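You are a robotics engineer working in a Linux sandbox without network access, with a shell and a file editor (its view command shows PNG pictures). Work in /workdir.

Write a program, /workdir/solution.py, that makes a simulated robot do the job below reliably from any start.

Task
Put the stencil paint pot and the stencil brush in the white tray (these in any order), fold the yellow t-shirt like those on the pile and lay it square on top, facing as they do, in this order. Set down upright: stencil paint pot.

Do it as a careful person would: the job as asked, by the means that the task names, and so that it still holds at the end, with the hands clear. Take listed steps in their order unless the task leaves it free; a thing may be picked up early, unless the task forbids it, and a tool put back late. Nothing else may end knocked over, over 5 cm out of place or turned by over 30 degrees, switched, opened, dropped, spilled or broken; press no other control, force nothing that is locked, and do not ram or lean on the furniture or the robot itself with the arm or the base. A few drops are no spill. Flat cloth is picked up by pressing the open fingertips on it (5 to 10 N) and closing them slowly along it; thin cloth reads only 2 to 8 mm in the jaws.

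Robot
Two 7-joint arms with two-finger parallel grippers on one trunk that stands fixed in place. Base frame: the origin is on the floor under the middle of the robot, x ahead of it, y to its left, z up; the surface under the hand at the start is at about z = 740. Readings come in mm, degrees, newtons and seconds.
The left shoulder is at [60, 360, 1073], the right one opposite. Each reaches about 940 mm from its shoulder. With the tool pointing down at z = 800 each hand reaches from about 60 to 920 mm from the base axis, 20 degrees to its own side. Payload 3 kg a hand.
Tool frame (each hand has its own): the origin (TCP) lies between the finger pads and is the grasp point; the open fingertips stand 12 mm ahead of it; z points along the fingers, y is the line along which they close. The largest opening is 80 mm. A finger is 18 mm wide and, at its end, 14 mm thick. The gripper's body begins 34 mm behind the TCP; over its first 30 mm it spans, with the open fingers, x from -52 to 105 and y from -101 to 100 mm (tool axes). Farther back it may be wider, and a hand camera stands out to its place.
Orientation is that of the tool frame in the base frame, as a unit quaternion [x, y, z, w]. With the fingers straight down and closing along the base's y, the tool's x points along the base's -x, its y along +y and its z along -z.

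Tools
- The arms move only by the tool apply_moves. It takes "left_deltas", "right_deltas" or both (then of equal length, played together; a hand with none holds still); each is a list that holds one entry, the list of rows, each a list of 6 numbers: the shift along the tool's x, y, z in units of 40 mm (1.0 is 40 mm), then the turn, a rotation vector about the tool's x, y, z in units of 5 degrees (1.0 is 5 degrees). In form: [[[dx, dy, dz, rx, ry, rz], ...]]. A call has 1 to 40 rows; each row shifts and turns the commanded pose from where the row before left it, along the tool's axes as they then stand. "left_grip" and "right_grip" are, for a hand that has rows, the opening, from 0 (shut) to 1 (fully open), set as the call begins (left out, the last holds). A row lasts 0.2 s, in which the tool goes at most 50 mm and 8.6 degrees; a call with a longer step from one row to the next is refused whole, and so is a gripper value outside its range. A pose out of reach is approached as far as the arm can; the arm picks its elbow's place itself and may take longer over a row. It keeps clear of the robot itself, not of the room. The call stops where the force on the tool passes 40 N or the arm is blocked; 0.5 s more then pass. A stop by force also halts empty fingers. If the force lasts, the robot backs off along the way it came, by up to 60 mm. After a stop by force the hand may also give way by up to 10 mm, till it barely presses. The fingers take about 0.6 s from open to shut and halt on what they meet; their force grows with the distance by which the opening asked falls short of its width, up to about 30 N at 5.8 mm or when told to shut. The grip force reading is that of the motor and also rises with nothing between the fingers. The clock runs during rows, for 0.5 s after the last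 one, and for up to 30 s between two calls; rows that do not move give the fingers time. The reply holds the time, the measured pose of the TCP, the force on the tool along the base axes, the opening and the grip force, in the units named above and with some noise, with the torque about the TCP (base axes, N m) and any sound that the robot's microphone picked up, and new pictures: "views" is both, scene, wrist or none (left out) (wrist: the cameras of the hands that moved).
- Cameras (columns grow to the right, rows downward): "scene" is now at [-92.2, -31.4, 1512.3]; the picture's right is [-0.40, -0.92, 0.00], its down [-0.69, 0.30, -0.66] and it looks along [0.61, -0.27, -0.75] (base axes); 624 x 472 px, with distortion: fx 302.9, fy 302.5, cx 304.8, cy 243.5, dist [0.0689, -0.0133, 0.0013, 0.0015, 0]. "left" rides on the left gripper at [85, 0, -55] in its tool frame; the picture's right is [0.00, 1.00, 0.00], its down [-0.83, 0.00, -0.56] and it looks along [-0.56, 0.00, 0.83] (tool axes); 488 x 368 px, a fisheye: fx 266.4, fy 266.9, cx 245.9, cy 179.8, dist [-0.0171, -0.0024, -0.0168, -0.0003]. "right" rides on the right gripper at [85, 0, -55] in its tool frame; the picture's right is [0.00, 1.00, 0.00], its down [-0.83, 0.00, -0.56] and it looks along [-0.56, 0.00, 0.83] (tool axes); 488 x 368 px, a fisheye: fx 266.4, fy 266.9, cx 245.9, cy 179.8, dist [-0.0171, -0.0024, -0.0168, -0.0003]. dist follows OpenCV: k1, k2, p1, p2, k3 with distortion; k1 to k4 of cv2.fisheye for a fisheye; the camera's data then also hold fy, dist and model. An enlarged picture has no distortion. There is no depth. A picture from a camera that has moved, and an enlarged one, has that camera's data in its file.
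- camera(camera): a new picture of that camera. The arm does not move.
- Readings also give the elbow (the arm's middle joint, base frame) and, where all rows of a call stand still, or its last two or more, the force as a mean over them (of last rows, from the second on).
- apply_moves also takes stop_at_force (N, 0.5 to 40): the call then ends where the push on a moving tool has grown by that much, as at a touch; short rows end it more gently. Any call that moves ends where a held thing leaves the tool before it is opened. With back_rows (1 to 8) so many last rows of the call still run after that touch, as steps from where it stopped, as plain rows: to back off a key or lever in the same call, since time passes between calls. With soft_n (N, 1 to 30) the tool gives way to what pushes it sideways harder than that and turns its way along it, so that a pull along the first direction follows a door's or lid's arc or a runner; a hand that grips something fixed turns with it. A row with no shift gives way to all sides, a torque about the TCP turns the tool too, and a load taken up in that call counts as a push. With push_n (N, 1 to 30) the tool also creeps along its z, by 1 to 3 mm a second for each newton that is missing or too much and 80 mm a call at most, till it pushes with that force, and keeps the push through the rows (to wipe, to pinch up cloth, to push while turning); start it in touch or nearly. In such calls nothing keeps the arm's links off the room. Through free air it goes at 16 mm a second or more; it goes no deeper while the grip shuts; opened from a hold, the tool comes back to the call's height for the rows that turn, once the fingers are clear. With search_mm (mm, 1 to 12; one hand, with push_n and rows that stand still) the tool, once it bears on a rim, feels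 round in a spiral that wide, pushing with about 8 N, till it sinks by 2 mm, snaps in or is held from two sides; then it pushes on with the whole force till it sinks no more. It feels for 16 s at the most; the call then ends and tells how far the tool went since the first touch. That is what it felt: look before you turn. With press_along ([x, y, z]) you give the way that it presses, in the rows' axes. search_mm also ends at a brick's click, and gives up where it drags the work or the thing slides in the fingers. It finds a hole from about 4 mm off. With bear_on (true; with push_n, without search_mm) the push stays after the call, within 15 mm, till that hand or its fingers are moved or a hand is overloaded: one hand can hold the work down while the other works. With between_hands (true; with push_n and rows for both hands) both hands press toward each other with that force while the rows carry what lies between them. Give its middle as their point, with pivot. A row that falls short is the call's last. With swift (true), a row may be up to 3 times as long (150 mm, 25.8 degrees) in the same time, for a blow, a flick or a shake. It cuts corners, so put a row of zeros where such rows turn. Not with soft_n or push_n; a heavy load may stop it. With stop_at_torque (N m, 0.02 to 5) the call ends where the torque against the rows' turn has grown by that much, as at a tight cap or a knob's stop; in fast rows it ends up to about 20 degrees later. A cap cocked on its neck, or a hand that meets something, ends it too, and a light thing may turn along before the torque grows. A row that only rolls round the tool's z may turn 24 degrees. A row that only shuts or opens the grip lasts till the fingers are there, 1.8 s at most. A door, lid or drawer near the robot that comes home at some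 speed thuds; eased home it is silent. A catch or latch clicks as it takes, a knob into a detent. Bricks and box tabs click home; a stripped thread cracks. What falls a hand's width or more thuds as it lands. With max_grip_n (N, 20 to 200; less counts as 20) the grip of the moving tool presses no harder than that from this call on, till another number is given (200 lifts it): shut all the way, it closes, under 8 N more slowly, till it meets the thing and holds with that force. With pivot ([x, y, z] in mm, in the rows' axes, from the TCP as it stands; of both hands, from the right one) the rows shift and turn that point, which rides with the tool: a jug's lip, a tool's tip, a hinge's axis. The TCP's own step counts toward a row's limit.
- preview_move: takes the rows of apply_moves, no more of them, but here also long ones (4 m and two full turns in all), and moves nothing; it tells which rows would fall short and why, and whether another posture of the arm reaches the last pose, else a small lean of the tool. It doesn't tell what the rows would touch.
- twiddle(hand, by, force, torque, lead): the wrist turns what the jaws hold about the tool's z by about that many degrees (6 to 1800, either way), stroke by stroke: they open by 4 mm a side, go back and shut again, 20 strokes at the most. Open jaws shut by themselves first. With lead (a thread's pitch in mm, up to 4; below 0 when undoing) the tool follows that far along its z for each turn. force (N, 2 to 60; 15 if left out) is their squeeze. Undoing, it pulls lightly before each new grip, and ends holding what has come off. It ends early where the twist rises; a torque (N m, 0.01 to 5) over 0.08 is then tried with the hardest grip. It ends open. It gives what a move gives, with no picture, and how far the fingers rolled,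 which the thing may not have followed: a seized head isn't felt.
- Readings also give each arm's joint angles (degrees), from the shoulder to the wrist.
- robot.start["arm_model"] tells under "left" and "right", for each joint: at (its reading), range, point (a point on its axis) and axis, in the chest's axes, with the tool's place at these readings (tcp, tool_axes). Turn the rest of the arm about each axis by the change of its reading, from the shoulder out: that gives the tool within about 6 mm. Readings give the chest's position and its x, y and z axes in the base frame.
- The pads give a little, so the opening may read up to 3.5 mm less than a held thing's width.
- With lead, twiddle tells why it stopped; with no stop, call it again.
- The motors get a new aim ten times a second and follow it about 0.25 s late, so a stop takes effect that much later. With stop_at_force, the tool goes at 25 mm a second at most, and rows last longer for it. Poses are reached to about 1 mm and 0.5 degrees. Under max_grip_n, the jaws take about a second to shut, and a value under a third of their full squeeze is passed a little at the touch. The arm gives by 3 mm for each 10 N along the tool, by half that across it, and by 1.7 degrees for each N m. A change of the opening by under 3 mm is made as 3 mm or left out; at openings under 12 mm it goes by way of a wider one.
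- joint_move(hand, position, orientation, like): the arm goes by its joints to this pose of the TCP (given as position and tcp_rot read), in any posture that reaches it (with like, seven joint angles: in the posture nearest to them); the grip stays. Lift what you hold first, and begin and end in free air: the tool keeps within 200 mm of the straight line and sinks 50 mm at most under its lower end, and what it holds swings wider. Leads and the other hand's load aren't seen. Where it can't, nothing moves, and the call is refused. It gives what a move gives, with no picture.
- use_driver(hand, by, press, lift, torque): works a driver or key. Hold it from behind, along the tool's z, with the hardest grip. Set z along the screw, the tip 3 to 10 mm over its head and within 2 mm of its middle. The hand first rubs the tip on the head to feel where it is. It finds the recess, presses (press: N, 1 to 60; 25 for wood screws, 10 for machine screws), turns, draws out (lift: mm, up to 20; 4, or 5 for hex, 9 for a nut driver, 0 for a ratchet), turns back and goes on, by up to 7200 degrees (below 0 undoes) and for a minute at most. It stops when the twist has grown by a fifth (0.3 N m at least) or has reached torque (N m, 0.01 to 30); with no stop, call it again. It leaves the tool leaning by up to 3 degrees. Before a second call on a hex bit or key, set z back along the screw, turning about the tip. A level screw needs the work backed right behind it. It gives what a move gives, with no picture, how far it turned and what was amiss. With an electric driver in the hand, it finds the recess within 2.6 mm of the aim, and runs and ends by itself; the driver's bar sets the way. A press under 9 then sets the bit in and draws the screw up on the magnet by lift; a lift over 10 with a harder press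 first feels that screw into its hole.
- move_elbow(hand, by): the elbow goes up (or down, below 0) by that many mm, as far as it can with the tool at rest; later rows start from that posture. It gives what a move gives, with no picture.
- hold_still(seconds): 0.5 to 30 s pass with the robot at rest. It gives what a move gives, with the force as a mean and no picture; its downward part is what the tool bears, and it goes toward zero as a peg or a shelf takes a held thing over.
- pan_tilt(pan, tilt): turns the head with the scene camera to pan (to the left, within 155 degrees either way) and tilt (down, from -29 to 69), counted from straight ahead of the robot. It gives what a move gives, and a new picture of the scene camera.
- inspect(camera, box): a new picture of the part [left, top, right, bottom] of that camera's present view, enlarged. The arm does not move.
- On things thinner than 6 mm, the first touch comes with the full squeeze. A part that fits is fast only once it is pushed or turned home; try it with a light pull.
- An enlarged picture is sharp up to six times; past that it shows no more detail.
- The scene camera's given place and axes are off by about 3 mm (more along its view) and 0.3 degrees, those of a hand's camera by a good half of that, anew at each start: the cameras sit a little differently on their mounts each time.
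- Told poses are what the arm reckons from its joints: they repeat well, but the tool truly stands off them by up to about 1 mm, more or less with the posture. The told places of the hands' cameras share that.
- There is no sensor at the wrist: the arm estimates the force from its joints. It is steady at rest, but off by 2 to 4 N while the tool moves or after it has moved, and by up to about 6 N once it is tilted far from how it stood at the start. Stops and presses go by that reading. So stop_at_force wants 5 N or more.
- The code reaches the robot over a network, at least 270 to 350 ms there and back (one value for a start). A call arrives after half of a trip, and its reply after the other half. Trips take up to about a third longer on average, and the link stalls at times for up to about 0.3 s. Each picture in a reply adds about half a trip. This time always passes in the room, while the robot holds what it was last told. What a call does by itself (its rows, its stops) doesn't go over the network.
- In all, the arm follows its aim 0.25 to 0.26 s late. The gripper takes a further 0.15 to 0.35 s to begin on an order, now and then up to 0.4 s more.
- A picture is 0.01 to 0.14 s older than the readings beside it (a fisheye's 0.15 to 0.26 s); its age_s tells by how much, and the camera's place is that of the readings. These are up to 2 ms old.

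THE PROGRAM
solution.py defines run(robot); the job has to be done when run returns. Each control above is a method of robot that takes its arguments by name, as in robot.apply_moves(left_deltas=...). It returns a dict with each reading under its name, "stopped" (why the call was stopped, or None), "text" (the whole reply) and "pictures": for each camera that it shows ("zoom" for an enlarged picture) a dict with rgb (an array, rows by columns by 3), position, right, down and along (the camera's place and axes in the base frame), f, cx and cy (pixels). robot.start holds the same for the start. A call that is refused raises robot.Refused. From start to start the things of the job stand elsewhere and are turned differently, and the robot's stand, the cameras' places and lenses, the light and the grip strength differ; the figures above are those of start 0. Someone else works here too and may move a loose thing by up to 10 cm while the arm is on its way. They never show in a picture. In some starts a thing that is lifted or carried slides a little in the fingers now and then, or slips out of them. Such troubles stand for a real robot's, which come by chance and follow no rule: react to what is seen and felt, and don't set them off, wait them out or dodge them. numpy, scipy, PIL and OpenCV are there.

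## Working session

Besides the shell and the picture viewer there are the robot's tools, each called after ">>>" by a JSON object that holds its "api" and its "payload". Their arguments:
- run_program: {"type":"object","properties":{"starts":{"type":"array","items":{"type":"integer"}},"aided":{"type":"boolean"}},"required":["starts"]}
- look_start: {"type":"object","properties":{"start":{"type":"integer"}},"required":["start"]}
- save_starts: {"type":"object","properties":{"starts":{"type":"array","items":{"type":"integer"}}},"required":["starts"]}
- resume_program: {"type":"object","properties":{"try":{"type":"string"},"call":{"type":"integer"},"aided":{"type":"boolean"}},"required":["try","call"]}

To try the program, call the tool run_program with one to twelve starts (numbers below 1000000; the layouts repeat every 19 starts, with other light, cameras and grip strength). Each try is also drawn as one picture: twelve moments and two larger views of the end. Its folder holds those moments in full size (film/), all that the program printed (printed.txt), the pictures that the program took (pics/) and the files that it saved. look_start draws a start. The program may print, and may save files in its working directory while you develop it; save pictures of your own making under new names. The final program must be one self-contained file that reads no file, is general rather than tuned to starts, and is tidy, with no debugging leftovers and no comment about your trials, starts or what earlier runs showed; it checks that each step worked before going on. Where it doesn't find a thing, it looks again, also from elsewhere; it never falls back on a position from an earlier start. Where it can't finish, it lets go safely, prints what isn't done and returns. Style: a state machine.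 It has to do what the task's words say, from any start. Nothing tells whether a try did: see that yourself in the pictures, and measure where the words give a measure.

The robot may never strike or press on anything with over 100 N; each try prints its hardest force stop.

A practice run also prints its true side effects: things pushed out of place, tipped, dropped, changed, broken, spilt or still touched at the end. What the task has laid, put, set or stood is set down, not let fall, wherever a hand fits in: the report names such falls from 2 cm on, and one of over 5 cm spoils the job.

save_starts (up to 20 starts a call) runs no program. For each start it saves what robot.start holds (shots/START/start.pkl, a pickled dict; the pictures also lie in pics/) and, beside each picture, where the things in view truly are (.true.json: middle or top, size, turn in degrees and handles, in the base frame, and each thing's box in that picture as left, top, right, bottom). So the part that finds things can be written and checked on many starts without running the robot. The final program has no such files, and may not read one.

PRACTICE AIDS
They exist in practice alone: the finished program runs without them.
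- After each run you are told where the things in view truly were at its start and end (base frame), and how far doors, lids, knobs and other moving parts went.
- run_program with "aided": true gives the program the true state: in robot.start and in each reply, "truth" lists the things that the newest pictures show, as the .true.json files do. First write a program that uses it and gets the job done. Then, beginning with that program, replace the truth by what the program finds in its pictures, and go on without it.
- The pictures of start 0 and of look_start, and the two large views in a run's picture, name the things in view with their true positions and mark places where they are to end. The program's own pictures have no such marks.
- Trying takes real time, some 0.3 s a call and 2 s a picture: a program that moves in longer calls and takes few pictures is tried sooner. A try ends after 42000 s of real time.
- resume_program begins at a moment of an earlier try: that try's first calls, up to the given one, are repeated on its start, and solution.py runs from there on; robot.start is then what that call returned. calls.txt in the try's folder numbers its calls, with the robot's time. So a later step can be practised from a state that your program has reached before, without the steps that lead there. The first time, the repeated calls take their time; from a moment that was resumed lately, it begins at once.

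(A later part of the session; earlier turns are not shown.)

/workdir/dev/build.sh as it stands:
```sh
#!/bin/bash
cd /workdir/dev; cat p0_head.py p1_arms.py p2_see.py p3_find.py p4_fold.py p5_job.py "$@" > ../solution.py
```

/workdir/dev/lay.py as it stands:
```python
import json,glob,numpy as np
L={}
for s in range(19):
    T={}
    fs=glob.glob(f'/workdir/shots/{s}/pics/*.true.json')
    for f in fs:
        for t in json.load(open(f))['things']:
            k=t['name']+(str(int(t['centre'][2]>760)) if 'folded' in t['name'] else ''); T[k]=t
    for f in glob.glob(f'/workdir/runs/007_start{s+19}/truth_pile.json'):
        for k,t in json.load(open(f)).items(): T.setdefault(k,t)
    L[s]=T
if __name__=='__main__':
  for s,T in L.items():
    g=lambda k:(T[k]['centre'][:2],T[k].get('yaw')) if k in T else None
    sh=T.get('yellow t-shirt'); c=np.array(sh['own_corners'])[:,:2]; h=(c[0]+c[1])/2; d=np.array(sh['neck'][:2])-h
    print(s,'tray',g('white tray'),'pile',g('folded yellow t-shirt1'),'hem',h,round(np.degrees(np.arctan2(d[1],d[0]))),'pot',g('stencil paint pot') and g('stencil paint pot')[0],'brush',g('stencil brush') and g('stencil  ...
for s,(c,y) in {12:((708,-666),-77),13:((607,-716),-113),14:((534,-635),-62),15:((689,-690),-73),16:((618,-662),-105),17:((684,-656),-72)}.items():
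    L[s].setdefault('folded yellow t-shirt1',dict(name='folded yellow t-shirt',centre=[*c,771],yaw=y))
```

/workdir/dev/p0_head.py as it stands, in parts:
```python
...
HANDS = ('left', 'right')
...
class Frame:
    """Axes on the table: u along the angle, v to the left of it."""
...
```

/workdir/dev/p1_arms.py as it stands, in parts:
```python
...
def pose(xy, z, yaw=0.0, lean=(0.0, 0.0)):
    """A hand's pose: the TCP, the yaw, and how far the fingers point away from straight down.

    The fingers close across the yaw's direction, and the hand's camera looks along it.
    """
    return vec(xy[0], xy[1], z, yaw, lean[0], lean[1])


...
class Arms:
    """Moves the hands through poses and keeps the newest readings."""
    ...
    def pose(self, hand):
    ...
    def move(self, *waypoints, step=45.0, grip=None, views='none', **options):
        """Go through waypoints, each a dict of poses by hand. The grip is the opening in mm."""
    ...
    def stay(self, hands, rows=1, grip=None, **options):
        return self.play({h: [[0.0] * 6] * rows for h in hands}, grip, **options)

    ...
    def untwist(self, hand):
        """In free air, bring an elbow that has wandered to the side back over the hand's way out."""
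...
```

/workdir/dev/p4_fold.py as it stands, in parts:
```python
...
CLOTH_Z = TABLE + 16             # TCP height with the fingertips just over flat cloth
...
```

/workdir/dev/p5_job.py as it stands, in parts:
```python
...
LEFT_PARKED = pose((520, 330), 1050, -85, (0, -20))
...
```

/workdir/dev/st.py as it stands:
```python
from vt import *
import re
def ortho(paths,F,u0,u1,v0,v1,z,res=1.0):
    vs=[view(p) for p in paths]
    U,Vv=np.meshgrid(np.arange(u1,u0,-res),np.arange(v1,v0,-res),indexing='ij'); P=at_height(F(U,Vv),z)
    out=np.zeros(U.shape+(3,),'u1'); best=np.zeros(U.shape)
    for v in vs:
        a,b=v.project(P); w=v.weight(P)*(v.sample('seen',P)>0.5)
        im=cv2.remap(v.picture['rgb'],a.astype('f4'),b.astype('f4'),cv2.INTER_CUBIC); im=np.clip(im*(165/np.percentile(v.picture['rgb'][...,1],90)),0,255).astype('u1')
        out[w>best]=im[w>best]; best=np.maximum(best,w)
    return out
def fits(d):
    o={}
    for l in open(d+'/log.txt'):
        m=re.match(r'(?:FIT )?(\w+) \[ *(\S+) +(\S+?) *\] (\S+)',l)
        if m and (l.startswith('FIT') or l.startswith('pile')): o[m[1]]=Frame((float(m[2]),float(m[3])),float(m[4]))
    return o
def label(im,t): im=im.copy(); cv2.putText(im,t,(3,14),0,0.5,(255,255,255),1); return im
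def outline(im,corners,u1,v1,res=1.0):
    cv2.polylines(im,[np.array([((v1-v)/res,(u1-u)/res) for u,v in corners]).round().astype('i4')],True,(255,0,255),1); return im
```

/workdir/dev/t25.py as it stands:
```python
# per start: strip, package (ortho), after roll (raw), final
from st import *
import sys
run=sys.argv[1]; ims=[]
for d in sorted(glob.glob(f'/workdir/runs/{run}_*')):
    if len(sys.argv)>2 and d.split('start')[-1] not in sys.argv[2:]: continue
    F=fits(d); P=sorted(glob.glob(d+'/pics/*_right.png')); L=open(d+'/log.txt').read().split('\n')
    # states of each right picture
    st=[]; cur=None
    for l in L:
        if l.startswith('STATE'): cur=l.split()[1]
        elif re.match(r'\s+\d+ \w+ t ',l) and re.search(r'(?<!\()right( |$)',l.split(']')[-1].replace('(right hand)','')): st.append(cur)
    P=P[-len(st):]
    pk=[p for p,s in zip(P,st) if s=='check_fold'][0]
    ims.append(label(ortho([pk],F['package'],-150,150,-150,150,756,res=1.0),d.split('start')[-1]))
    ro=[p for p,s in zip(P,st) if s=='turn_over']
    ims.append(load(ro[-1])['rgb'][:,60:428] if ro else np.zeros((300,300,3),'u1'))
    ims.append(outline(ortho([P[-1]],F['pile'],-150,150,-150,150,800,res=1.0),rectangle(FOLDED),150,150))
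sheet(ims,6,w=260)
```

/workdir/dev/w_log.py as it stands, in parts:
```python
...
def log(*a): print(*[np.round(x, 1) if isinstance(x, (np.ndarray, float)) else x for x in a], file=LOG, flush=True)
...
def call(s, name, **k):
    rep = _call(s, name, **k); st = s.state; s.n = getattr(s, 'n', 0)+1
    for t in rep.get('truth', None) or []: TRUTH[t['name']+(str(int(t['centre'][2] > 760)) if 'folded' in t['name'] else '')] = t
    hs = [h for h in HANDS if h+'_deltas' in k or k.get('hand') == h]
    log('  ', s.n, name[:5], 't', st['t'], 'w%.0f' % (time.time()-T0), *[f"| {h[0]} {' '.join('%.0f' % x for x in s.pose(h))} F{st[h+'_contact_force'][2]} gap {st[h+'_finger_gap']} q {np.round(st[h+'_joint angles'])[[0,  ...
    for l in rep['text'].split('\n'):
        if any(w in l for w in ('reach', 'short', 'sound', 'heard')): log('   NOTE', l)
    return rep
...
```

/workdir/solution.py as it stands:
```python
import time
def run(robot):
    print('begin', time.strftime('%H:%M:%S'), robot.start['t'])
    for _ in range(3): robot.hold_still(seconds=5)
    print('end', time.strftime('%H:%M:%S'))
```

>>> {"api": "resume_program", "payload": {"try": "021_start138", "call": 6, "aided": true}}

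```text
start 138: the program ran to its end; ended at 34 s after 3 calls; force stops 0; side effects: none; picture: runs/023_start138/film.png
truly, at the start (base frame, mm): stencil paint pot middle [559.0, 22.0, 766.0], turned 111.0 degrees; white tray inside top [725.0, 159.0, 744.0], turned -73.0 degrees; stencil brush middle [583.0, 368.0, 782.0], turned -22.0 degrees; yellow t-shirt middle [788.0, -217.0, 742.0], its own corners (two of the hem, then the upper outer ends) [[534.0, -88.0, 742.0], [585.0, -417.0, 742.0], [940.0, -448.0, 743.0], [862.0, 50.0, 743.0]], the middle of its top edge [989.0, -186.0, 742.0], 100% lying open; white tray middle [725.0, 159.0, 760.0], turned -73.0 degrees
truly, at the end (base frame, mm): stencil paint pot middle [559.0, 22.0, 766.0], turned 111.0 degrees; white tray inside top [725.0, 159.0, 744.0], turned -73.0 degrees; stencil brush middle [583.0, 368.0, 782.0], turned -22.0 degrees; yellow t-shirt middle [788.0, -217.0, 742.0], its own corners (two of the hem, then the upper outer ends) [[534.0, -88.0, 742.0], [585.0, -417.0, 742.0], [940.0, -448.0, 743.0], [862.0, 50.0, 743.0]], the middle of its top edge [989.0, -186.0, 742.0], 100% lying open; white tray middle [725.0, 159.0, 760.0], turned -73.0 degrees; folded yellow t-shirt middle [624.0, -537.0, 771.0], turned -100.0 degrees; folded yellow t-shirt middle [634.0, -539.0, 750.0], turned -103.0 degrees
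begin 05:02:10 15.8
end 05:02:37
```

```bash
cd /workdir/dev
cat > x_air.py <<'E'
def run(robot):
    a = Arms(robot)
    strip = Frame((400, 50), -55); DZ = 95
    variants = [(0, 0, 0), (12, 0, 0), (20, 0, 0), (12, 8, 0), (12, 0, 1), (20, 0, 1)]
    la, ra, early = variants[START % 6]
    log('variant', la, ra, early)
    def hold(u, z, spread=72, lean=0, k=1):
        return dict(left=pose(strip(u, spread), z + DZ, strip.angle - 90, -lean * strip.u - k * la * strip.v),
                    right=pose(strip(u, -spread), z + DZ, strip.angle + 90, -lean * strip.u + k * ra * strip.v))
    a.move(dict(left=pose(strip(50, 0), 1020, strip.angle), right=pose(strip(390, 0), 1020, strip.angle + 180)), grip=36)
    for h in HANDS: a.untwist(h)
    a.move(dict(left=pose(strip(0, 110), 900 + DZ, strip.angle - 90), right=pose(strip(200, -80), 900 + DZ, strip.angle + 90)),
           hold(6, 840, 78, k=early), hold(6, CLOTH_Z + 5, 70, k=early))
    a.stay(HANDS, 10)
    a.move(hold(10, 775, k=early), hold(10, 815, k=max(early, 0.5)), step=28)
    a.move(*[hold(u, CLOTH_Z + dz) for u, dz in ((10, 205), (60, 200), (120, 175))], step=28)
    end = 415 - 118
    a.move(hold(end - 95, CLOTH_Z + 140), hold(end - 35, CLOTH_Z + 80, lean=5), hold(end, CLOTH_Z + 24, lean=10), step=28)
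    a.move(hold(end + 30, CLOTH_Z + 18, lean=10), step=15)
    a.move(dict(right=hold(end + 35, CLOTH_Z + 60, lean=10)['right']), dict(right=hold(end - 30, 900, 160)['right']))
    a.move(dict(left=hold(end + 35, CLOTH_Z + 60, lean=10)['left']), dict(left=hold(end, 860, 90)['left']))
    a.call('move_elbow', hand='left', by=300)
    a.move(dict(left=LEFT_PARKED))
E
./build.sh w_log.py x_air.py
```

```text
(no output)
```

>>> {"api": "run_program", "payload": {"starts": [138,139,140,141,142,143], "aided": true}}

```text
start 138: the program ran to its end; ended at 31 s after 11 calls; force stops 0; side effects: none; picture: runs/024_start138/film.png
truly, at the start (base frame, mm): stencil paint pot middle [559.0, 22.0, 766.0], turned 111.0 degrees; white tray inside top [725.0, 159.0, 744.0], turned -73.0 degrees; stencil brush middle [583.0, 368.0, 782.0], turned -22.0 degrees; yellow t-shirt middle [788.0, -217.0, 742.0], its own corners (two of the hem, then the upper outer ends) [[534.0, -88.0, 742.0], [585.0, -417.0, 742.0], [940.0, -448.0, 743.0], [862.0, 50.0, 743.0]], the middle of its top edge [989.0, -186.0, 742.0], 100% lying open; white tray middle [725.0, 159.0, 760.0], turned -73.0 degrees
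truly, at the end (base frame, mm): stencil paint pot middle [559.0, 22.0, 766.0], turned 111.0 degrees; white tray inside top [725.0, 159.0, 744.0], turned -73.0 degrees; stencil brush middle [583.0, 368.0, 782.0], turned -22.0 degrees; yellow t-shirt middle [788.0, -217.0, 742.0], its own corners (two of the hem, then the upper outer ends) [[534.0, -88.0, 742.0], [585.0, -417.0, 742.0], [940.0, -448.0, 743.0], [862.0, 50.0, 743.0]], the middle of its top edge [989.0, -186.0, 742.0], 100% lying open; white tray middle [725.0, 159.0, 760.0], turned -73.0 degrees; folded yellow t-shirt middle [624.0, -537.0, 771.0], turned -100.0 degrees; folded yellow t-shirt middle [634.0, -539.0, 750.0], turned -103.0 degrees

start 139: the program crashed; ended at 30 s after 11 calls; force stops 0; side effects: none; picture: runs/024_start139/film.png
truly, at the start (base frame, mm): stencil paint pot middle [473.0, 173.0, 766.0], turned -66.0 degrees; white tray inside top [731.0, 85.0, 744.0], turned -172.0 degrees; stencil brush middle [592.0, 1.0, 782.0], turned 94.0 degrees; yellow t-shirt middle [687.0, -309.0, 742.0], its own corners (two of the hem, then the upper outer ends) [[444.0, -161.0, 742.0], [469.0, -493.0, 742.0], [821.0, -552.0, 743.0], [783.0, -49.0, 743.0]], the middle of its top edge [890.0, -294.0, 742.0], 100% lying open; white tray middle [731.0, 85.0, 760.0], turned -172.0 degrees
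truly, at the end (base frame, mm): stencil paint pot middle [473.0, 173.0, 766.0], turned -66.0 degrees; white tray inside top [731.0, 85.0, 744.0], turned -172.0 degrees; stencil brush middle [592.0, 1.0, 782.0], turned 94.0 degrees; yellow t-shirt middle [687.0, -309.0, 742.0], its own corners (two of the hem, then the upper outer ends) [[444.0, -161.0, 742.0], [469.0, -493.0, 742.0], [821.0, -552.0, 743.0], [783.0, -49.0, 743.0]], the middle of its top edge [890.0, -294.0, 742.0], 100% lying open; white tray middle [731.0, 85.0, 760.0], turned -172.0 degrees
Traceback (most recent call last):
  File "solution.py", line 1385, in run
    a.move(dict(left=LEFT_PARKED))
    ~~~~~~^^^^^^^^^^^^^^^^^^^^^^^^
  File "solution.py", line 237, in move
    reply = self.play(rows, grip, views='none' if len(path) > 1 else views, **options)
  File "solution.py", line 253, in play
    raise Setback('the arm was ' + reply['stopped'])
<run_path>.Setback: the arm was stopped in row 10 (left hand): the arm was blocked (forearm on something outside); the commanded pose is now the measured one

start 140: the program ran to its end; ended at 30 s after 11 calls; force stops 0; side effects: none; picture: runs/024_start140/film.png
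truly, at the start (base frame, mm): stencil paint pot middle [657.0, 348.0, 766.0], turned 115.0 degrees; white tray inside top [799.0, 147.0, 744.0], turned 121.0 degrees; stencil brush middle [608.0, 134.0, 782.0], turned 122.0 degrees; yellow t-shirt middle [626.0, -244.0, 742.0], its own corners (two of the hem, then the upper outer ends) [[379.0, -103.0, 742.0], [413.0, -434.0, 742.0], [766.0, -484.0, 743.0], [714.0, 18.0, 743.0]], the middle of its top edge [828.0, -224.0, 742.0], 100% lying open; white tray middle [799.0, 147.0, 760.0], turned 121.0 degrees
truly, at the end (base frame, mm): stencil paint pot middle [657.0, 348.0, 766.0], turned 115.0 degrees; white tray inside top [799.0, 147.0, 744.0], turned 121.0 degrees; stencil brush middle [608.0, 134.0, 782.0], turned 122.0 degrees; yellow t-shirt middle [626.0, -244.0, 742.0], its own corners (two of the hem, then the upper outer ends) [[379.0, -103.0, 742.0], [413.0, -434.0, 742.0], [766.0, -484.0, 743.0], [714.0, 18.0, 743.0]], the middle of its top edge [828.0, -224.0, 742.0], 100% lying open; white tray middle [799.0, 147.0, 760.0], turned 121.0 degrees

start 141: the program crashed; ended at 31 s after 11 calls; force stops 0; side effects: none; picture: runs/024_start141/film.png
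truly, at the start (base frame, mm): stencil paint pot middle [432.0, -70.0, 766.0], turned -68.0 degrees; white tray inside top [739.0, 61.0, 744.0], turned -83.0 degrees; stencil brush middle [530.0, 246.0, 782.0], turned 38.0 degrees; yellow t-shirt middle [743.0, -323.0, 742.0], its own corners (two of the hem, then the upper outer ends) [[504.0, -168.0, 742.0], [520.0, -501.0, 742.0], [870.0, -570.0, 743.0], [846.0, -66.0, 743.0]], the middle of its top edge [946.0, -314.0, 742.0], 100% lying open; white tray middle [739.0, 61.0, 760.0], turned -83.0 degrees
truly, at the end (base frame, mm): stencil paint pot middle [432.0, -70.0, 766.0], turned -68.0 degrees; white tray inside top [739.0, 61.0, 744.0], turned -83.0 degrees; stencil brush middle [530.0, 246.0, 782.0], turned 38.0 degrees; yellow t-shirt middle [743.0, -323.0, 742.0], its own corners (two of the hem, then the upper outer ends) [[504.0, -168.0, 742.0], [520.0, -501.0, 742.0], [870.0, -570.0, 743.0], [846.0, -66.0, 743.0]], the middle of its top edge [946.0, -314.0, 742.0], 100% lying open; white tray middle [739.0, 61.0, 760.0], turned -83.0 degrees
Traceback (most recent call last):
  File "solution.py", line 1385, in run
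    a.move(dict(left=LEFT_PARKED))
    ~~~~~~^^^^^^^^^^^^^^^^^^^^^^^^
  File "solution.py", line 237, in move
    reply = self.play(rows, grip, views='none' if len(path) > 1 else views, **options)
  File "solution.py", line 253, in play
    raise Setback('the arm was ' + reply['stopped'])
<run_path>.Setback: the arm was stopped in row 10 (left hand): the arm was blocked (forearm on something outside); the commanded pose is now the measured one

start 142: the program ran to its end; ended at 32 s after 11 calls; force stops 0; side effects: none; picture: runs/024_start142/film.png
truly, at the start (base frame, mm): stencil paint pot middle [482.0, 235.0, 766.0], turned -61.0 degrees; white tray inside top [712.0, 219.0, 744.0], turned -81.0 degrees; stencil brush middle [418.0, 282.0, 782.0], turned -26.0 degrees; yellow t-shirt middle [649.0, -182.0, 742.0], its own corners (two of the hem, then the upper outer ends) [[415.0, -19.0, 742.0], [420.0, -352.0, 742.0], [767.0, -433.0, 743.0], [759.0, 72.0, 743.0]], the middle of its top edge [852.0, -179.0, 742.0], 100% lying open; white tray middle [712.0, 219.0, 760.0], turned -81.0 degrees
truly, at the end (base frame, mm): stencil paint pot middle [482.0, 235.0, 766.0], turned -61.0 degrees; white tray inside top [712.0, 219.0, 744.0], turned -81.0 degrees; stencil brush middle [418.0, 282.0, 782.0], turned -26.0 degrees; yellow t-shirt middle [649.0, -182.0, 742.0], its own corners (two of the hem, then the upper outer ends) [[415.0, -19.0, 742.0], [420.0, -352.0, 742.0], [767.0, -433.0, 743.0], [759.0, 72.0, 743.0]], the middle of its top edge [852.0, -179.0, 742.0], 100% lying open; white tray middle [712.0, 219.0, 760.0], turned -81.0 degrees

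start 143: the program ran to its end; ended at 31 s after 11 calls; force stops 0; side effects: none; picture: runs/024_start143/film.png
truly, at the start (base frame, mm): stencil paint pot middle [502.0, 141.0, 766.0], turned -115.0 degrees; white tray inside top [725.0, 142.0, 744.0], turned -78.0 degrees; stencil brush middle [563.0, 131.0, 782.0], turned 163.0 degrees; yellow t-shirt middle [666.0, -267.0, 742.0], its own corners (two of the hem, then the upper outer ends) [[406.0, -150.0, 742.0], [473.0, -476.0, 742.0], [829.0, -491.0, 743.0], [726.0, 3.0, 743.0]], the middle of its top edge [865.0, -226.0, 742.0], 100% lying open; white tray middle [725.0, 142.0, 760.0], turned -78.0 degrees
truly, at the end (base frame, mm): stencil paint pot middle [502.0, 141.0, 766.0], turned -115.0 degrees; white tray inside top [725.0, 142.0, 744.0], turned -78.0 degrees; stencil brush middle [563.0, 131.0, 782.0], turned 163.0 degrees; yellow t-shirt middle [666.0, -267.0, 742.0], its own corners (two of the hem, then the upper outer ends) [[406.0, -150.0, 742.0], [473.0, -476.0, 742.0], [829.0, -491.0, 743.0], [726.0, 3.0, 743.0]], the middle of its top edge [865.0, -226.0, 742.0], 100% lying open; white tray middle [725.0, 142.0, 760.0], turned -78.0 degrees
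```

```bash
cd /workdir/runs; for d in 024_*; do echo $d; cut -c1-215 $d/log.txt | sed 's/ w[0-9]* / /; s/ F[-0-9.]* gap [0-9.]*//g; s/apply t [0-9.]*//' | tail -n +1 | grep -v "^ *[123] " ; done
```

```text
024_start138
variant 0 0 0
   4  | l 464 83 910 -145 0 -0 q [132 -40 -98 -53  53] el [ 463 1308] | r 347 0 910 35 0 0 q [27  1 25 -1 34] el [-293 1388] 
   5  | l 528 -6 1027 -145 -0 0 q [ 150  -38 -100  -41   70] el [ 393 1312] | r 410 -88 1026 35 -0 -0 q [ 22 -15  15   5  53] el [-342 1399] 
   6  | l 573 -70 994 -145 0 -0 q [164 -68 -92 -68  87] el [ 363 1186] | r 457 -157 992 35 0 0 q [ 18 -12  10   3  47] el [-342 1399] 
   NOTE left hand out of reach, approached as far as the arm can: row 4 (row 4: joint 1 at its end (1 is at the shoulder); short by 6.0 mm and 0.0 degrees)
   7  | l 574 -70 993 -145 0 -0 q [164 -68 -92 -68  87] el [ 363 1186] | r 462 -165 981 35 -0 1 q [ 17 -10   9   3  45] el [-341 1398] 
   NOTE left hand out of reach, approached as far as the arm can: row 1 (row 1: joint 1 at its end (1 is at the shoulder); short by 13.0 mm and 0.0 degrees)
   8  | r 422 -261 996 34 -0 0 q [ 11 -24   4   2  49] el [-365 1395] 
   9  | l 575 -70 993 -145 0 -0 q [164 -70 -91 -70  88] el [ 364 1180] 
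   NOTE left hand out of reach, approached as far as the arm can: row 1 (row 1: joint 1 at its end (1 is at the shoulder); short by 39.0 mm and 1.0 degrees)
   10 move_ t 27.6 | l 575 -70 993 -145 0 -0 q [164 -70 -91 -70  88] el [ 364 1181] 
   NOTE left hand out of reach, approached as far as the arm can: row 1
   11  | l 518 328 1050 -85 0 -20 q [ 89 -82 -71 -57  83] el [ 670 1144] 
024_start139
variant 12 0 0
   4  | l 464 83 911 -145 -5 -3 q [130 -48 -96 -53  57] el [ 490 1279] | r 347 1 910 34 -0 0 q [28  1 24  0 34] el [-293 1388] 
   5  | l 528 -8 1025 -145 -10 -7 q [148 -48 -96 -38  73] el [ 419 1276] | r 410 -89 1026 35 -0 0 q [ 23 -15  14   5  53] el [-344 1399] 
   6  | l 576 -75 990 -145 -10 -7 q [164 -70 -94 -58  84] el [ 365 1175] | r 466 -169 976 35 -0 1 q [18 -9  7  3 45] el [-341 1398] 
   NOTE left hand out of reach, approached as far as the arm can: row 5 (row 5: joint 1 at its end (1 is at the shoulder); short by 20.0 mm and 1.0 degrees)
   7  | l 577 -75 989 -145 -10 -7 q [164 -71 -93 -60  85] el [ 365 1170] | r 472 -177 967 35 -1 2 q [17 -8  6  4 44] el [-340 1397] 
   NOTE left hand out of reach, approached as far as the arm can: row 1 (row 1: joint 1 at its end (1 is at the shoulder); short by 13.0 mm and 0.0 degrees)
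   8  | r 422 -260 995 35 0 -0 q [ 12 -24   3   2  48] el [-367 1395] 
   9  | l 578 -75 989 -145 -10 -7 q [164 -71 -93 -60  85] el [ 365 1170] 
   NOTE left hand out of reach, approached as far as the arm can: row 1 (row 1: joint 1 at its end (1 is at the shoulder); short by 37.0 mm and 1.0 degrees)
   10 move_ t 26.5 | l 578 -75 989 -145 -10 -7 q [164 -71 -93 -60  85] el [ 365 1170] 
   NOTE left hand out of reach, approached as far as the arm can: row 1
   11  | l 529 254 1041 -96 -2 -18 q [ 99 -73 -75 -55  77] el [ 640 1185] STOP stopped in row 10 (left hand): the arm was blocked (forearm on somethi
024_start140
variant 20 0 0
   4  | l 464 83 910 -145 -8 -6 q [130 -51 -96 -51  58] el [ 502 1265] | r 346 -0 910 35 0 0 q [18  1 33 -1 34] el [-294 1388] 
   5  | l 528 -7 1025 -145 -17 -11 q [147 -54 -95 -35  75] el [ 431 1253] | r 410 -89 1025 35 -0 0 q [ 15 -16  22   8  53] el [-333 1398] 
   6  | l 577 -77 989 -145 -16 -12 q [164 -74 -93 -54  85] el [ 366 1159] | r 466 -169 976 35 -1 1 q [10 -9 15  5 45] el [-334 1398] 
   NOTE left hand out of reach, approached as far as the arm can: row 5 (row 5: joint 1 at its end (1 is at the shoulder); short by 17.0 mm and 1.0 degrees)
   7  | l 578 -77 989 -145 -16 -12 q [164 -75 -91 -56  86] el [ 367 1153] | r 471 -177 967 35 -1 2 q [ 9 -8 14  6 44] el [-334 1397] 
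   NOTE left hand out of reach, approached as far as the arm can: row 1 (row 1: joint 1 at its end (1 is at the shoulder); short by 13.0 mm and 0.0 degrees)
   8  | r 422 -261 995 35 0 -0 q [  5 -24  10   6  49] el [-350 1394] 
   9  | l 578 -77 988 -145 -16 -12 q [164 -75 -91 -56  86] el [ 366 1153] 
   NOTE left hand out of reach, approached as far as the arm can: row 1 (row 1: joint 1 at its end (1 is at the shoulder); short by 37.0 mm and 2.0 degrees)
   10 move_ t 26.1 | l 578 -77 988 -145 -16 -12 q [164 -74 -92 -54  85] el [ 366 1158] 
   NOTE left hand out of reach, approached as far as the arm can: row 1
   11  | l 518 329 1051 -85 0 -20 q [ 86 -74 -72 -52  77] el [ 660 1186] 
024_start141
variant 12 8 0
   4  | l 465 84 910 -145 -5 -3 q [131 -45 -97 -51  55] el [ 482 1289] | r 347 0 910 35 3 2 q [19  0 33 -2 29] el [-295 1389] 
   5  | l 528 -6 1026 -145 -10 -7 q [148 -47 -97 -36  72] el [ 418 1283] | r 410 -88 1026 35 7 5 q [ 18 -20  20   9  43] el [-344 1397] 
   6  | l 574 -75 992 -145 -10 -7 q [164 -72 -91 -61  87] el [ 366 1166] | r 465 -170 976 35 6 5 q [ 13 -12  12   9  35] el [-341 1399] 
   NOTE left hand out of reach, approached as far as the arm can: row 5 (row 5: joint 1 at its end (1 is at the shoulder); short by 21.0 mm and 1.0 degrees)
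   7  | l 574 -76 992 -145 -10 -7 q [164 -72 -91 -61  87] el [ 365 1166] | r 471 -177 966 35 5 6 q [ 13 -11  11  10  34] el [-340 1399] 
   NOTE left hand out of reach, approached as far as the arm can: row 1 (row 1: joint 1 at its end (1 is at the shoulder); short by 15.0 mm and 0.0 degrees)
   8  | r 422 -261 995 35 7 5 q [  8 -28   7  10  40] el [-361 1390] 
   9  | l 576 -74 991 -145 -10 -7 q [164 -71 -93 -59  86] el [ 365 1172] 
   NOTE left hand out of reach, approached as far as the arm can: row 1 (row 1: joint 1 at its end (1 is at the shoulder); short by 37.0 mm and 1.0 degrees)
   10 move_ t 27.4 | l 575 -75 991 -145 -10 -7 q [164 -71 -93 -59  86] el [ 365 1172] 
   NOTE left hand out of reach, approached as far as the arm can: row 1
   11  | l 527 252 1039 -96 -2 -18 q [ 99 -73 -75 -55  76] el [ 640 1186] STOP stopped in row 10 (left hand): the arm was blocked (forearm on somethi
024_start142
variant 12 0 1
   4  | l 465 83 910 -145 -10 -7 q [-30  15  61  -3  42] el [ 356 1369] | r 347 0 909 35 -0 -0 q [19  1 32 -1 34] el [-293 1387] 
   5  | l 528 -8 1027 -145 -10 -7 q [-23  26  65 -13  64] el [ 357 1341] | r 409 -90 1027 35 0 0 q [ 16 -16  21   7  53] el [-335 1398] 
   6  | l 629 -152 875 -145 -11 -3 q [ 20  68  42 -29  79] el [ 199 1135] | r 512 -235 876 35 -5 8 q [ 5  8  9 14 35] el [-337 1374] 
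   7  | l 647 -177 869 -145 -6 -8 q [ 22  70  41 -31  70] el [ 193 1125] | r 528 -259 869 35 -6 8 q [ 3 11  7 13 36] el [-342 1368] 
   8  | r 422 -260 996 35 0 -0 q [  5 -25  11   6  48] el [-350 1394] 
   9  | l 644 -142 955 -145 -10 -7 q [ 16  60  44 -26  78] el [ 221 1177] 
   10 move_ t 28.4 | l 644 -141 955 -145 -10 -7 q [ 16  61  44 -26  79] el [ 221 1177] 
   NOTE left hand out of reach, approached as far as the arm can: row 1
   11  | l 520 329 1054 -85 -0 -20 q [-51 -18  45  36  66] el [ 288 1391] 
024_start143
variant 20 0 1
   4  | l 465 83 910 -145 -16 -11 q [18  9 12 22 50] el [ 304 1372] | r 347 1 910 35 0 0 q [23  1 29 -1 34] el [-293 1388] 
   5  | l 529 -6 1026 -145 -17 -12 q [20 15 14 16 68] el [ 287 1357] | r 410 -88 1027 35 0 -0 q [ 19 -16  19   6  53] el [-338 1398] 
   6  | l 630 -152 874 -145 -17 -8 q [32 63 12  5 77] el [ 176 1143] | r 511 -234 874 35 -6 8 q [ 8  8  6 15 36] el [-334 1374] 
   7  | l 646 -176 870 -145 -11 -13 q [32 64 13  6 68] el [ 174 1140] | r 529 -260 869 35 -6 8 q [ 6 11  4 14 36] el [-339 1368] 
   8  | r 423 -260 995 35 0 -0 q [  8 -24   8   4  48] el [-356 1395] 
   9  | l 644 -141 954 -145 -16 -12 q [29 56 15  7 80] el [ 194 1181] 
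   10 move_ t 27.2 | l 644 -141 954 -145 -16 -12 q [29 57 15  7 80] el [ 194 1180] 
   NOTE left hand out of reach, approached as far as the arm can: row 1
   11  | l 520 330 1050 -85 -0 -20 q [  2 -13  -5  23  59] el [ 366 1399] 
```

```bash
cd /workdir/runs; grep -h -B1 NOTE 021_*/log.txt | grep -v '^--' | cut -c1-200 | sed 's/ w[0-9]* / /; s/ F[-0-9.]* gap [0-9.]*//g' | head -40; python3 - <<'E'
import re,glob
for d in sorted(glob.glob('021_*')):
    st=None; out=[]
    for l in open(d+'/log.txt'):
        if l.startswith('STATE'): st=l.split()[1]
        for h,q in re.findall(r'\| ([lr]) [^|]*? q \[([^\]]*)\]',l):
            q=[int(x) for x in q.split()]
            if abs(q[2])>45 and st!='fold_hem': out.append(f'{st[:14]}:{l.split()[0]}{h}{q[:3]}')
    print(d[-3:],' '.join(out[:9]))
E
grep -n "ik\|def \|class " /workdir/dev/mock.py | head -60
```

```text
   55 apply t 149.1 | l 640 -199 797 -153 6 -1 q [ 17  91  79 -88  77] el [ 188 1049] | r 513 -266 816 27 -5 9 q [-16  18  25   5  25] el [-374 1350] 
   NOTE left hand out of reach, approached as far as the arm can: row 1 (row 1: the arm would meet the other arm; short by 18.0 mm and 0.0 degrees)
   59 apply t 159.3 | l 636 -184 807 -149 2 1 q [ 16  94  87 -93  85] el [ 193 1048] | r 513 -260 815 32 -5 9 q [-14  18  23   5  26] el [-369 1349] 
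   NOTE left hand out of reach, approached as far as the arm can: row 1 (row 1: the arm would meet the other arm; short by 8.0 mm and 0.0 degrees)
   59 apply t 160.4 | l 631 -153 781 -145 -2 5 q [ 14  95  86 -92  89] el [ 201 1039] | r 517 -240 779 35 -5 8 q [-4 24 16  6 22] el [-352 1328] 
   NOTE left hand out of reach, approached as far as the arm can: row 1 (row 1: the arm would meet the other arm; short by 5.0 mm and 1.0 degrees)
   60 apply t 161.4 | l 633 -155 783 -145 -2 5 q [ 14  95  86 -92  89] el [ 202 1040] | r 523 -250 797 35 -6 8 q [-6 22 17  7 25] el [-356 1337] 
   NOTE left hand out of reach, approached as far as the arm can: row 1 (row 1: the arm would meet the other arm; short by 21.0 mm and 3.0 degrees)
   57 apply t 145.1 | l 622 -149 791 -144 -3 5 q [ 15  80  60 -63  78] el [ 208 1085] | r 511 -239 780 36 -5 8 q [-2 23 15  9 22] el [-347 1331] 
   NOTE left hand out of reach, approached as far as the arm can: row 11 (row 11: the arm would meet the other arm; short by 13.0 mm and 0.0 degrees)
   59 apply t 160.1 | l 639 -181 808 -145 2 1 q [ 17  89  77 -82  81] el [ 193 1060] | r 522 -263 816 35 -6 9 q [-13  19  22   5  28] el [-369 1347] 
   NOTE left hand out of reach, approached as far as the arm can: row 1 (row 1: the arm would meet the other arm; short by 8.0 mm and 0.0 degrees)
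   53 apply t 145.4 | l 621 -156 789 -147 -2 5 q [ 14  86  70 -75  82] el [ 209 1068] | r 505 -240 780 33 -5 8 q [-4 23 16  8 20] el [-350 1333] 
   NOTE left hand out of reach, approached as far as the arm can: row 11 (row 11: the arm would meet the other arm; short by 13.0 mm and 0.0 degrees)
   58 apply t 158.4 | l 623 -153 790 -149 -2 5 q [ 12  90  79 -84  86] el [ 215 1055] | r 504 -234 781 31 -5 8 q [-1 23 14 11 20] el [-342 1334] 
   NOTE left hand out of reach, approached as far as the arm can: row 11 (row 11: the arm would meet the other arm; short by 13.0 mm and 0.0 degrees)
   60 apply t 160.9 | l 624 -155 789 -149 -2 5 q [ 13  91  79 -84  86] el [ 210 1054] | r 509 -243 778 31 -5 8 q [-5 24 17  8 20] el [-353 1331] 
   NOTE left hand out of reach, approached as far as the arm can: row 1 (row 1: the arm would meet the other arm; short by 12.0 mm and 3.0 degrees)
   61 apply t 162.7 | l 628 -160 794 -149 -0 4 q [ 13  92  82 -88  86] el [ 210 1051] | r 517 -254 797 31 -6 9 q [-6 21 17  8 24] el [-357 1340] 
   NOTE left hand out of reach, approached as far as the arm can: row 1 (row 1: the arm would meet the other arm; short by 15.0 mm and 3.0 degrees)
   60 apply t 158.8 | l 638 -160 781 -146 -0 3 q [ 15  89  73 -79  81] el [ 201 1053] | r 524 -245 778 34 -6 8 q [-6 25 17  5 23] el [-358 1325] 
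   NOTE left hand out of reach, approached as far as the arm can: row 1 (row 1: the arm would meet the other arm; short by 7.0 mm and 2.0 degrees)
   61 apply t 160.2 | l 640 -162 785 -146 1 3 q [ 15  89  73 -80  80] el [ 200 1055] | r 530 -255 797 34 -6 8 q [-8 23 18  6 26] el [-361 1335] 
   NOTE left hand out of reach, approached as far as the arm can: row 1 (row 1: the arm would meet the other arm; short by 18.0 mm and 3.0 degrees)
   54 apply t 147.0 | l 637 -167 778 -148 1 3 q [ 16  87  68 -75  78] el [ 196 1058] | r 519 -250 776 32 -5 9 q [-8 25 18  5 21] el [-362 1326] 
   NOTE left hand out of reach, approached as far as the arm can: row 2 (row 2: the arm would meet the other arm; short by 8.0 mm and 2.0 degrees)
   55 apply t 148.0 | l 638 -167 779 -148 1 3 q [ 17  87  68 -75  78] el [ 194 1057] | r 527 -262 816 32 -6 8 q [-10  19  19   6  28] el [-364 1346] 
   NOTE left hand out of reach, approached as far as the arm can: row 1 (row 1: the arm would meet the other arm; short by 43.0 mm and 5.0 degrees)
133 
134 check_second_s:49r[-36, 7, 46] tow:78r[28, -13, -54] check_pile:79r[54, -27, -76]
135 
136 fold_second_si:49r[-39, 11, 50] check_second_s:50r[-40, 10, 50]
137 
138 
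139 turn_over:72l[-80, 76, 103] turn_over:73l[-80, 76, 103] check_pile:85l[-80, 76, 103] check_pile:86l[-80, 76, 103]
140 check_second_s:45r[-37, 9, 46]
141 turn_over:74l[-78, 78, 103] turn_over:75l[-78, 78, 103] check_pile:87l[-78, 77, 103] check_pile:88l[-78, 77, 103]
142 
143 check_first_si:37r[-35, 15, 48] fold_second_si:44r[-49, 14, 58] check_second_s:45r[-52, 14, 63]
144 
7:class Refused(Exception): pass
8:class Mock:
10:    def __init__(s, k):
18:    def pic(s, c):
22:        im = np.zeros_like(p['rgb']); im[:] = (150,140,120); p['rgb'] = im; v = vt.View.__new__(vt.View); v.picture = p; v.position = np.array(p['position'])
23:        def fill(P3, col, hull=False):
27:        def poly(c, z): return vt.at_height(vt.along_outline(c)[0], z)
38:    def reply(s, cams=()):
43:    def pan_tilt(s, pan, tilt):
46:    def camera(s, camera): return s.reply([camera])
47:    def joint_move(s, hand, position, orientation, like):
49:        s.q[hand], e = kin.ik(hand, like, s.p[hand], s.R[hand], it=100); s.st['t'] += 2
52:    def hold_still(s, seconds): return s.reply()
53:    def inspect(s, camera, box): return s.reply()
54:    def release(s, h):
66:    def apply_moves(s, views='none', **k):
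83:                s.q[h], e = kin.ik(h, s.q[h], s.p[h], s.R[h])
```

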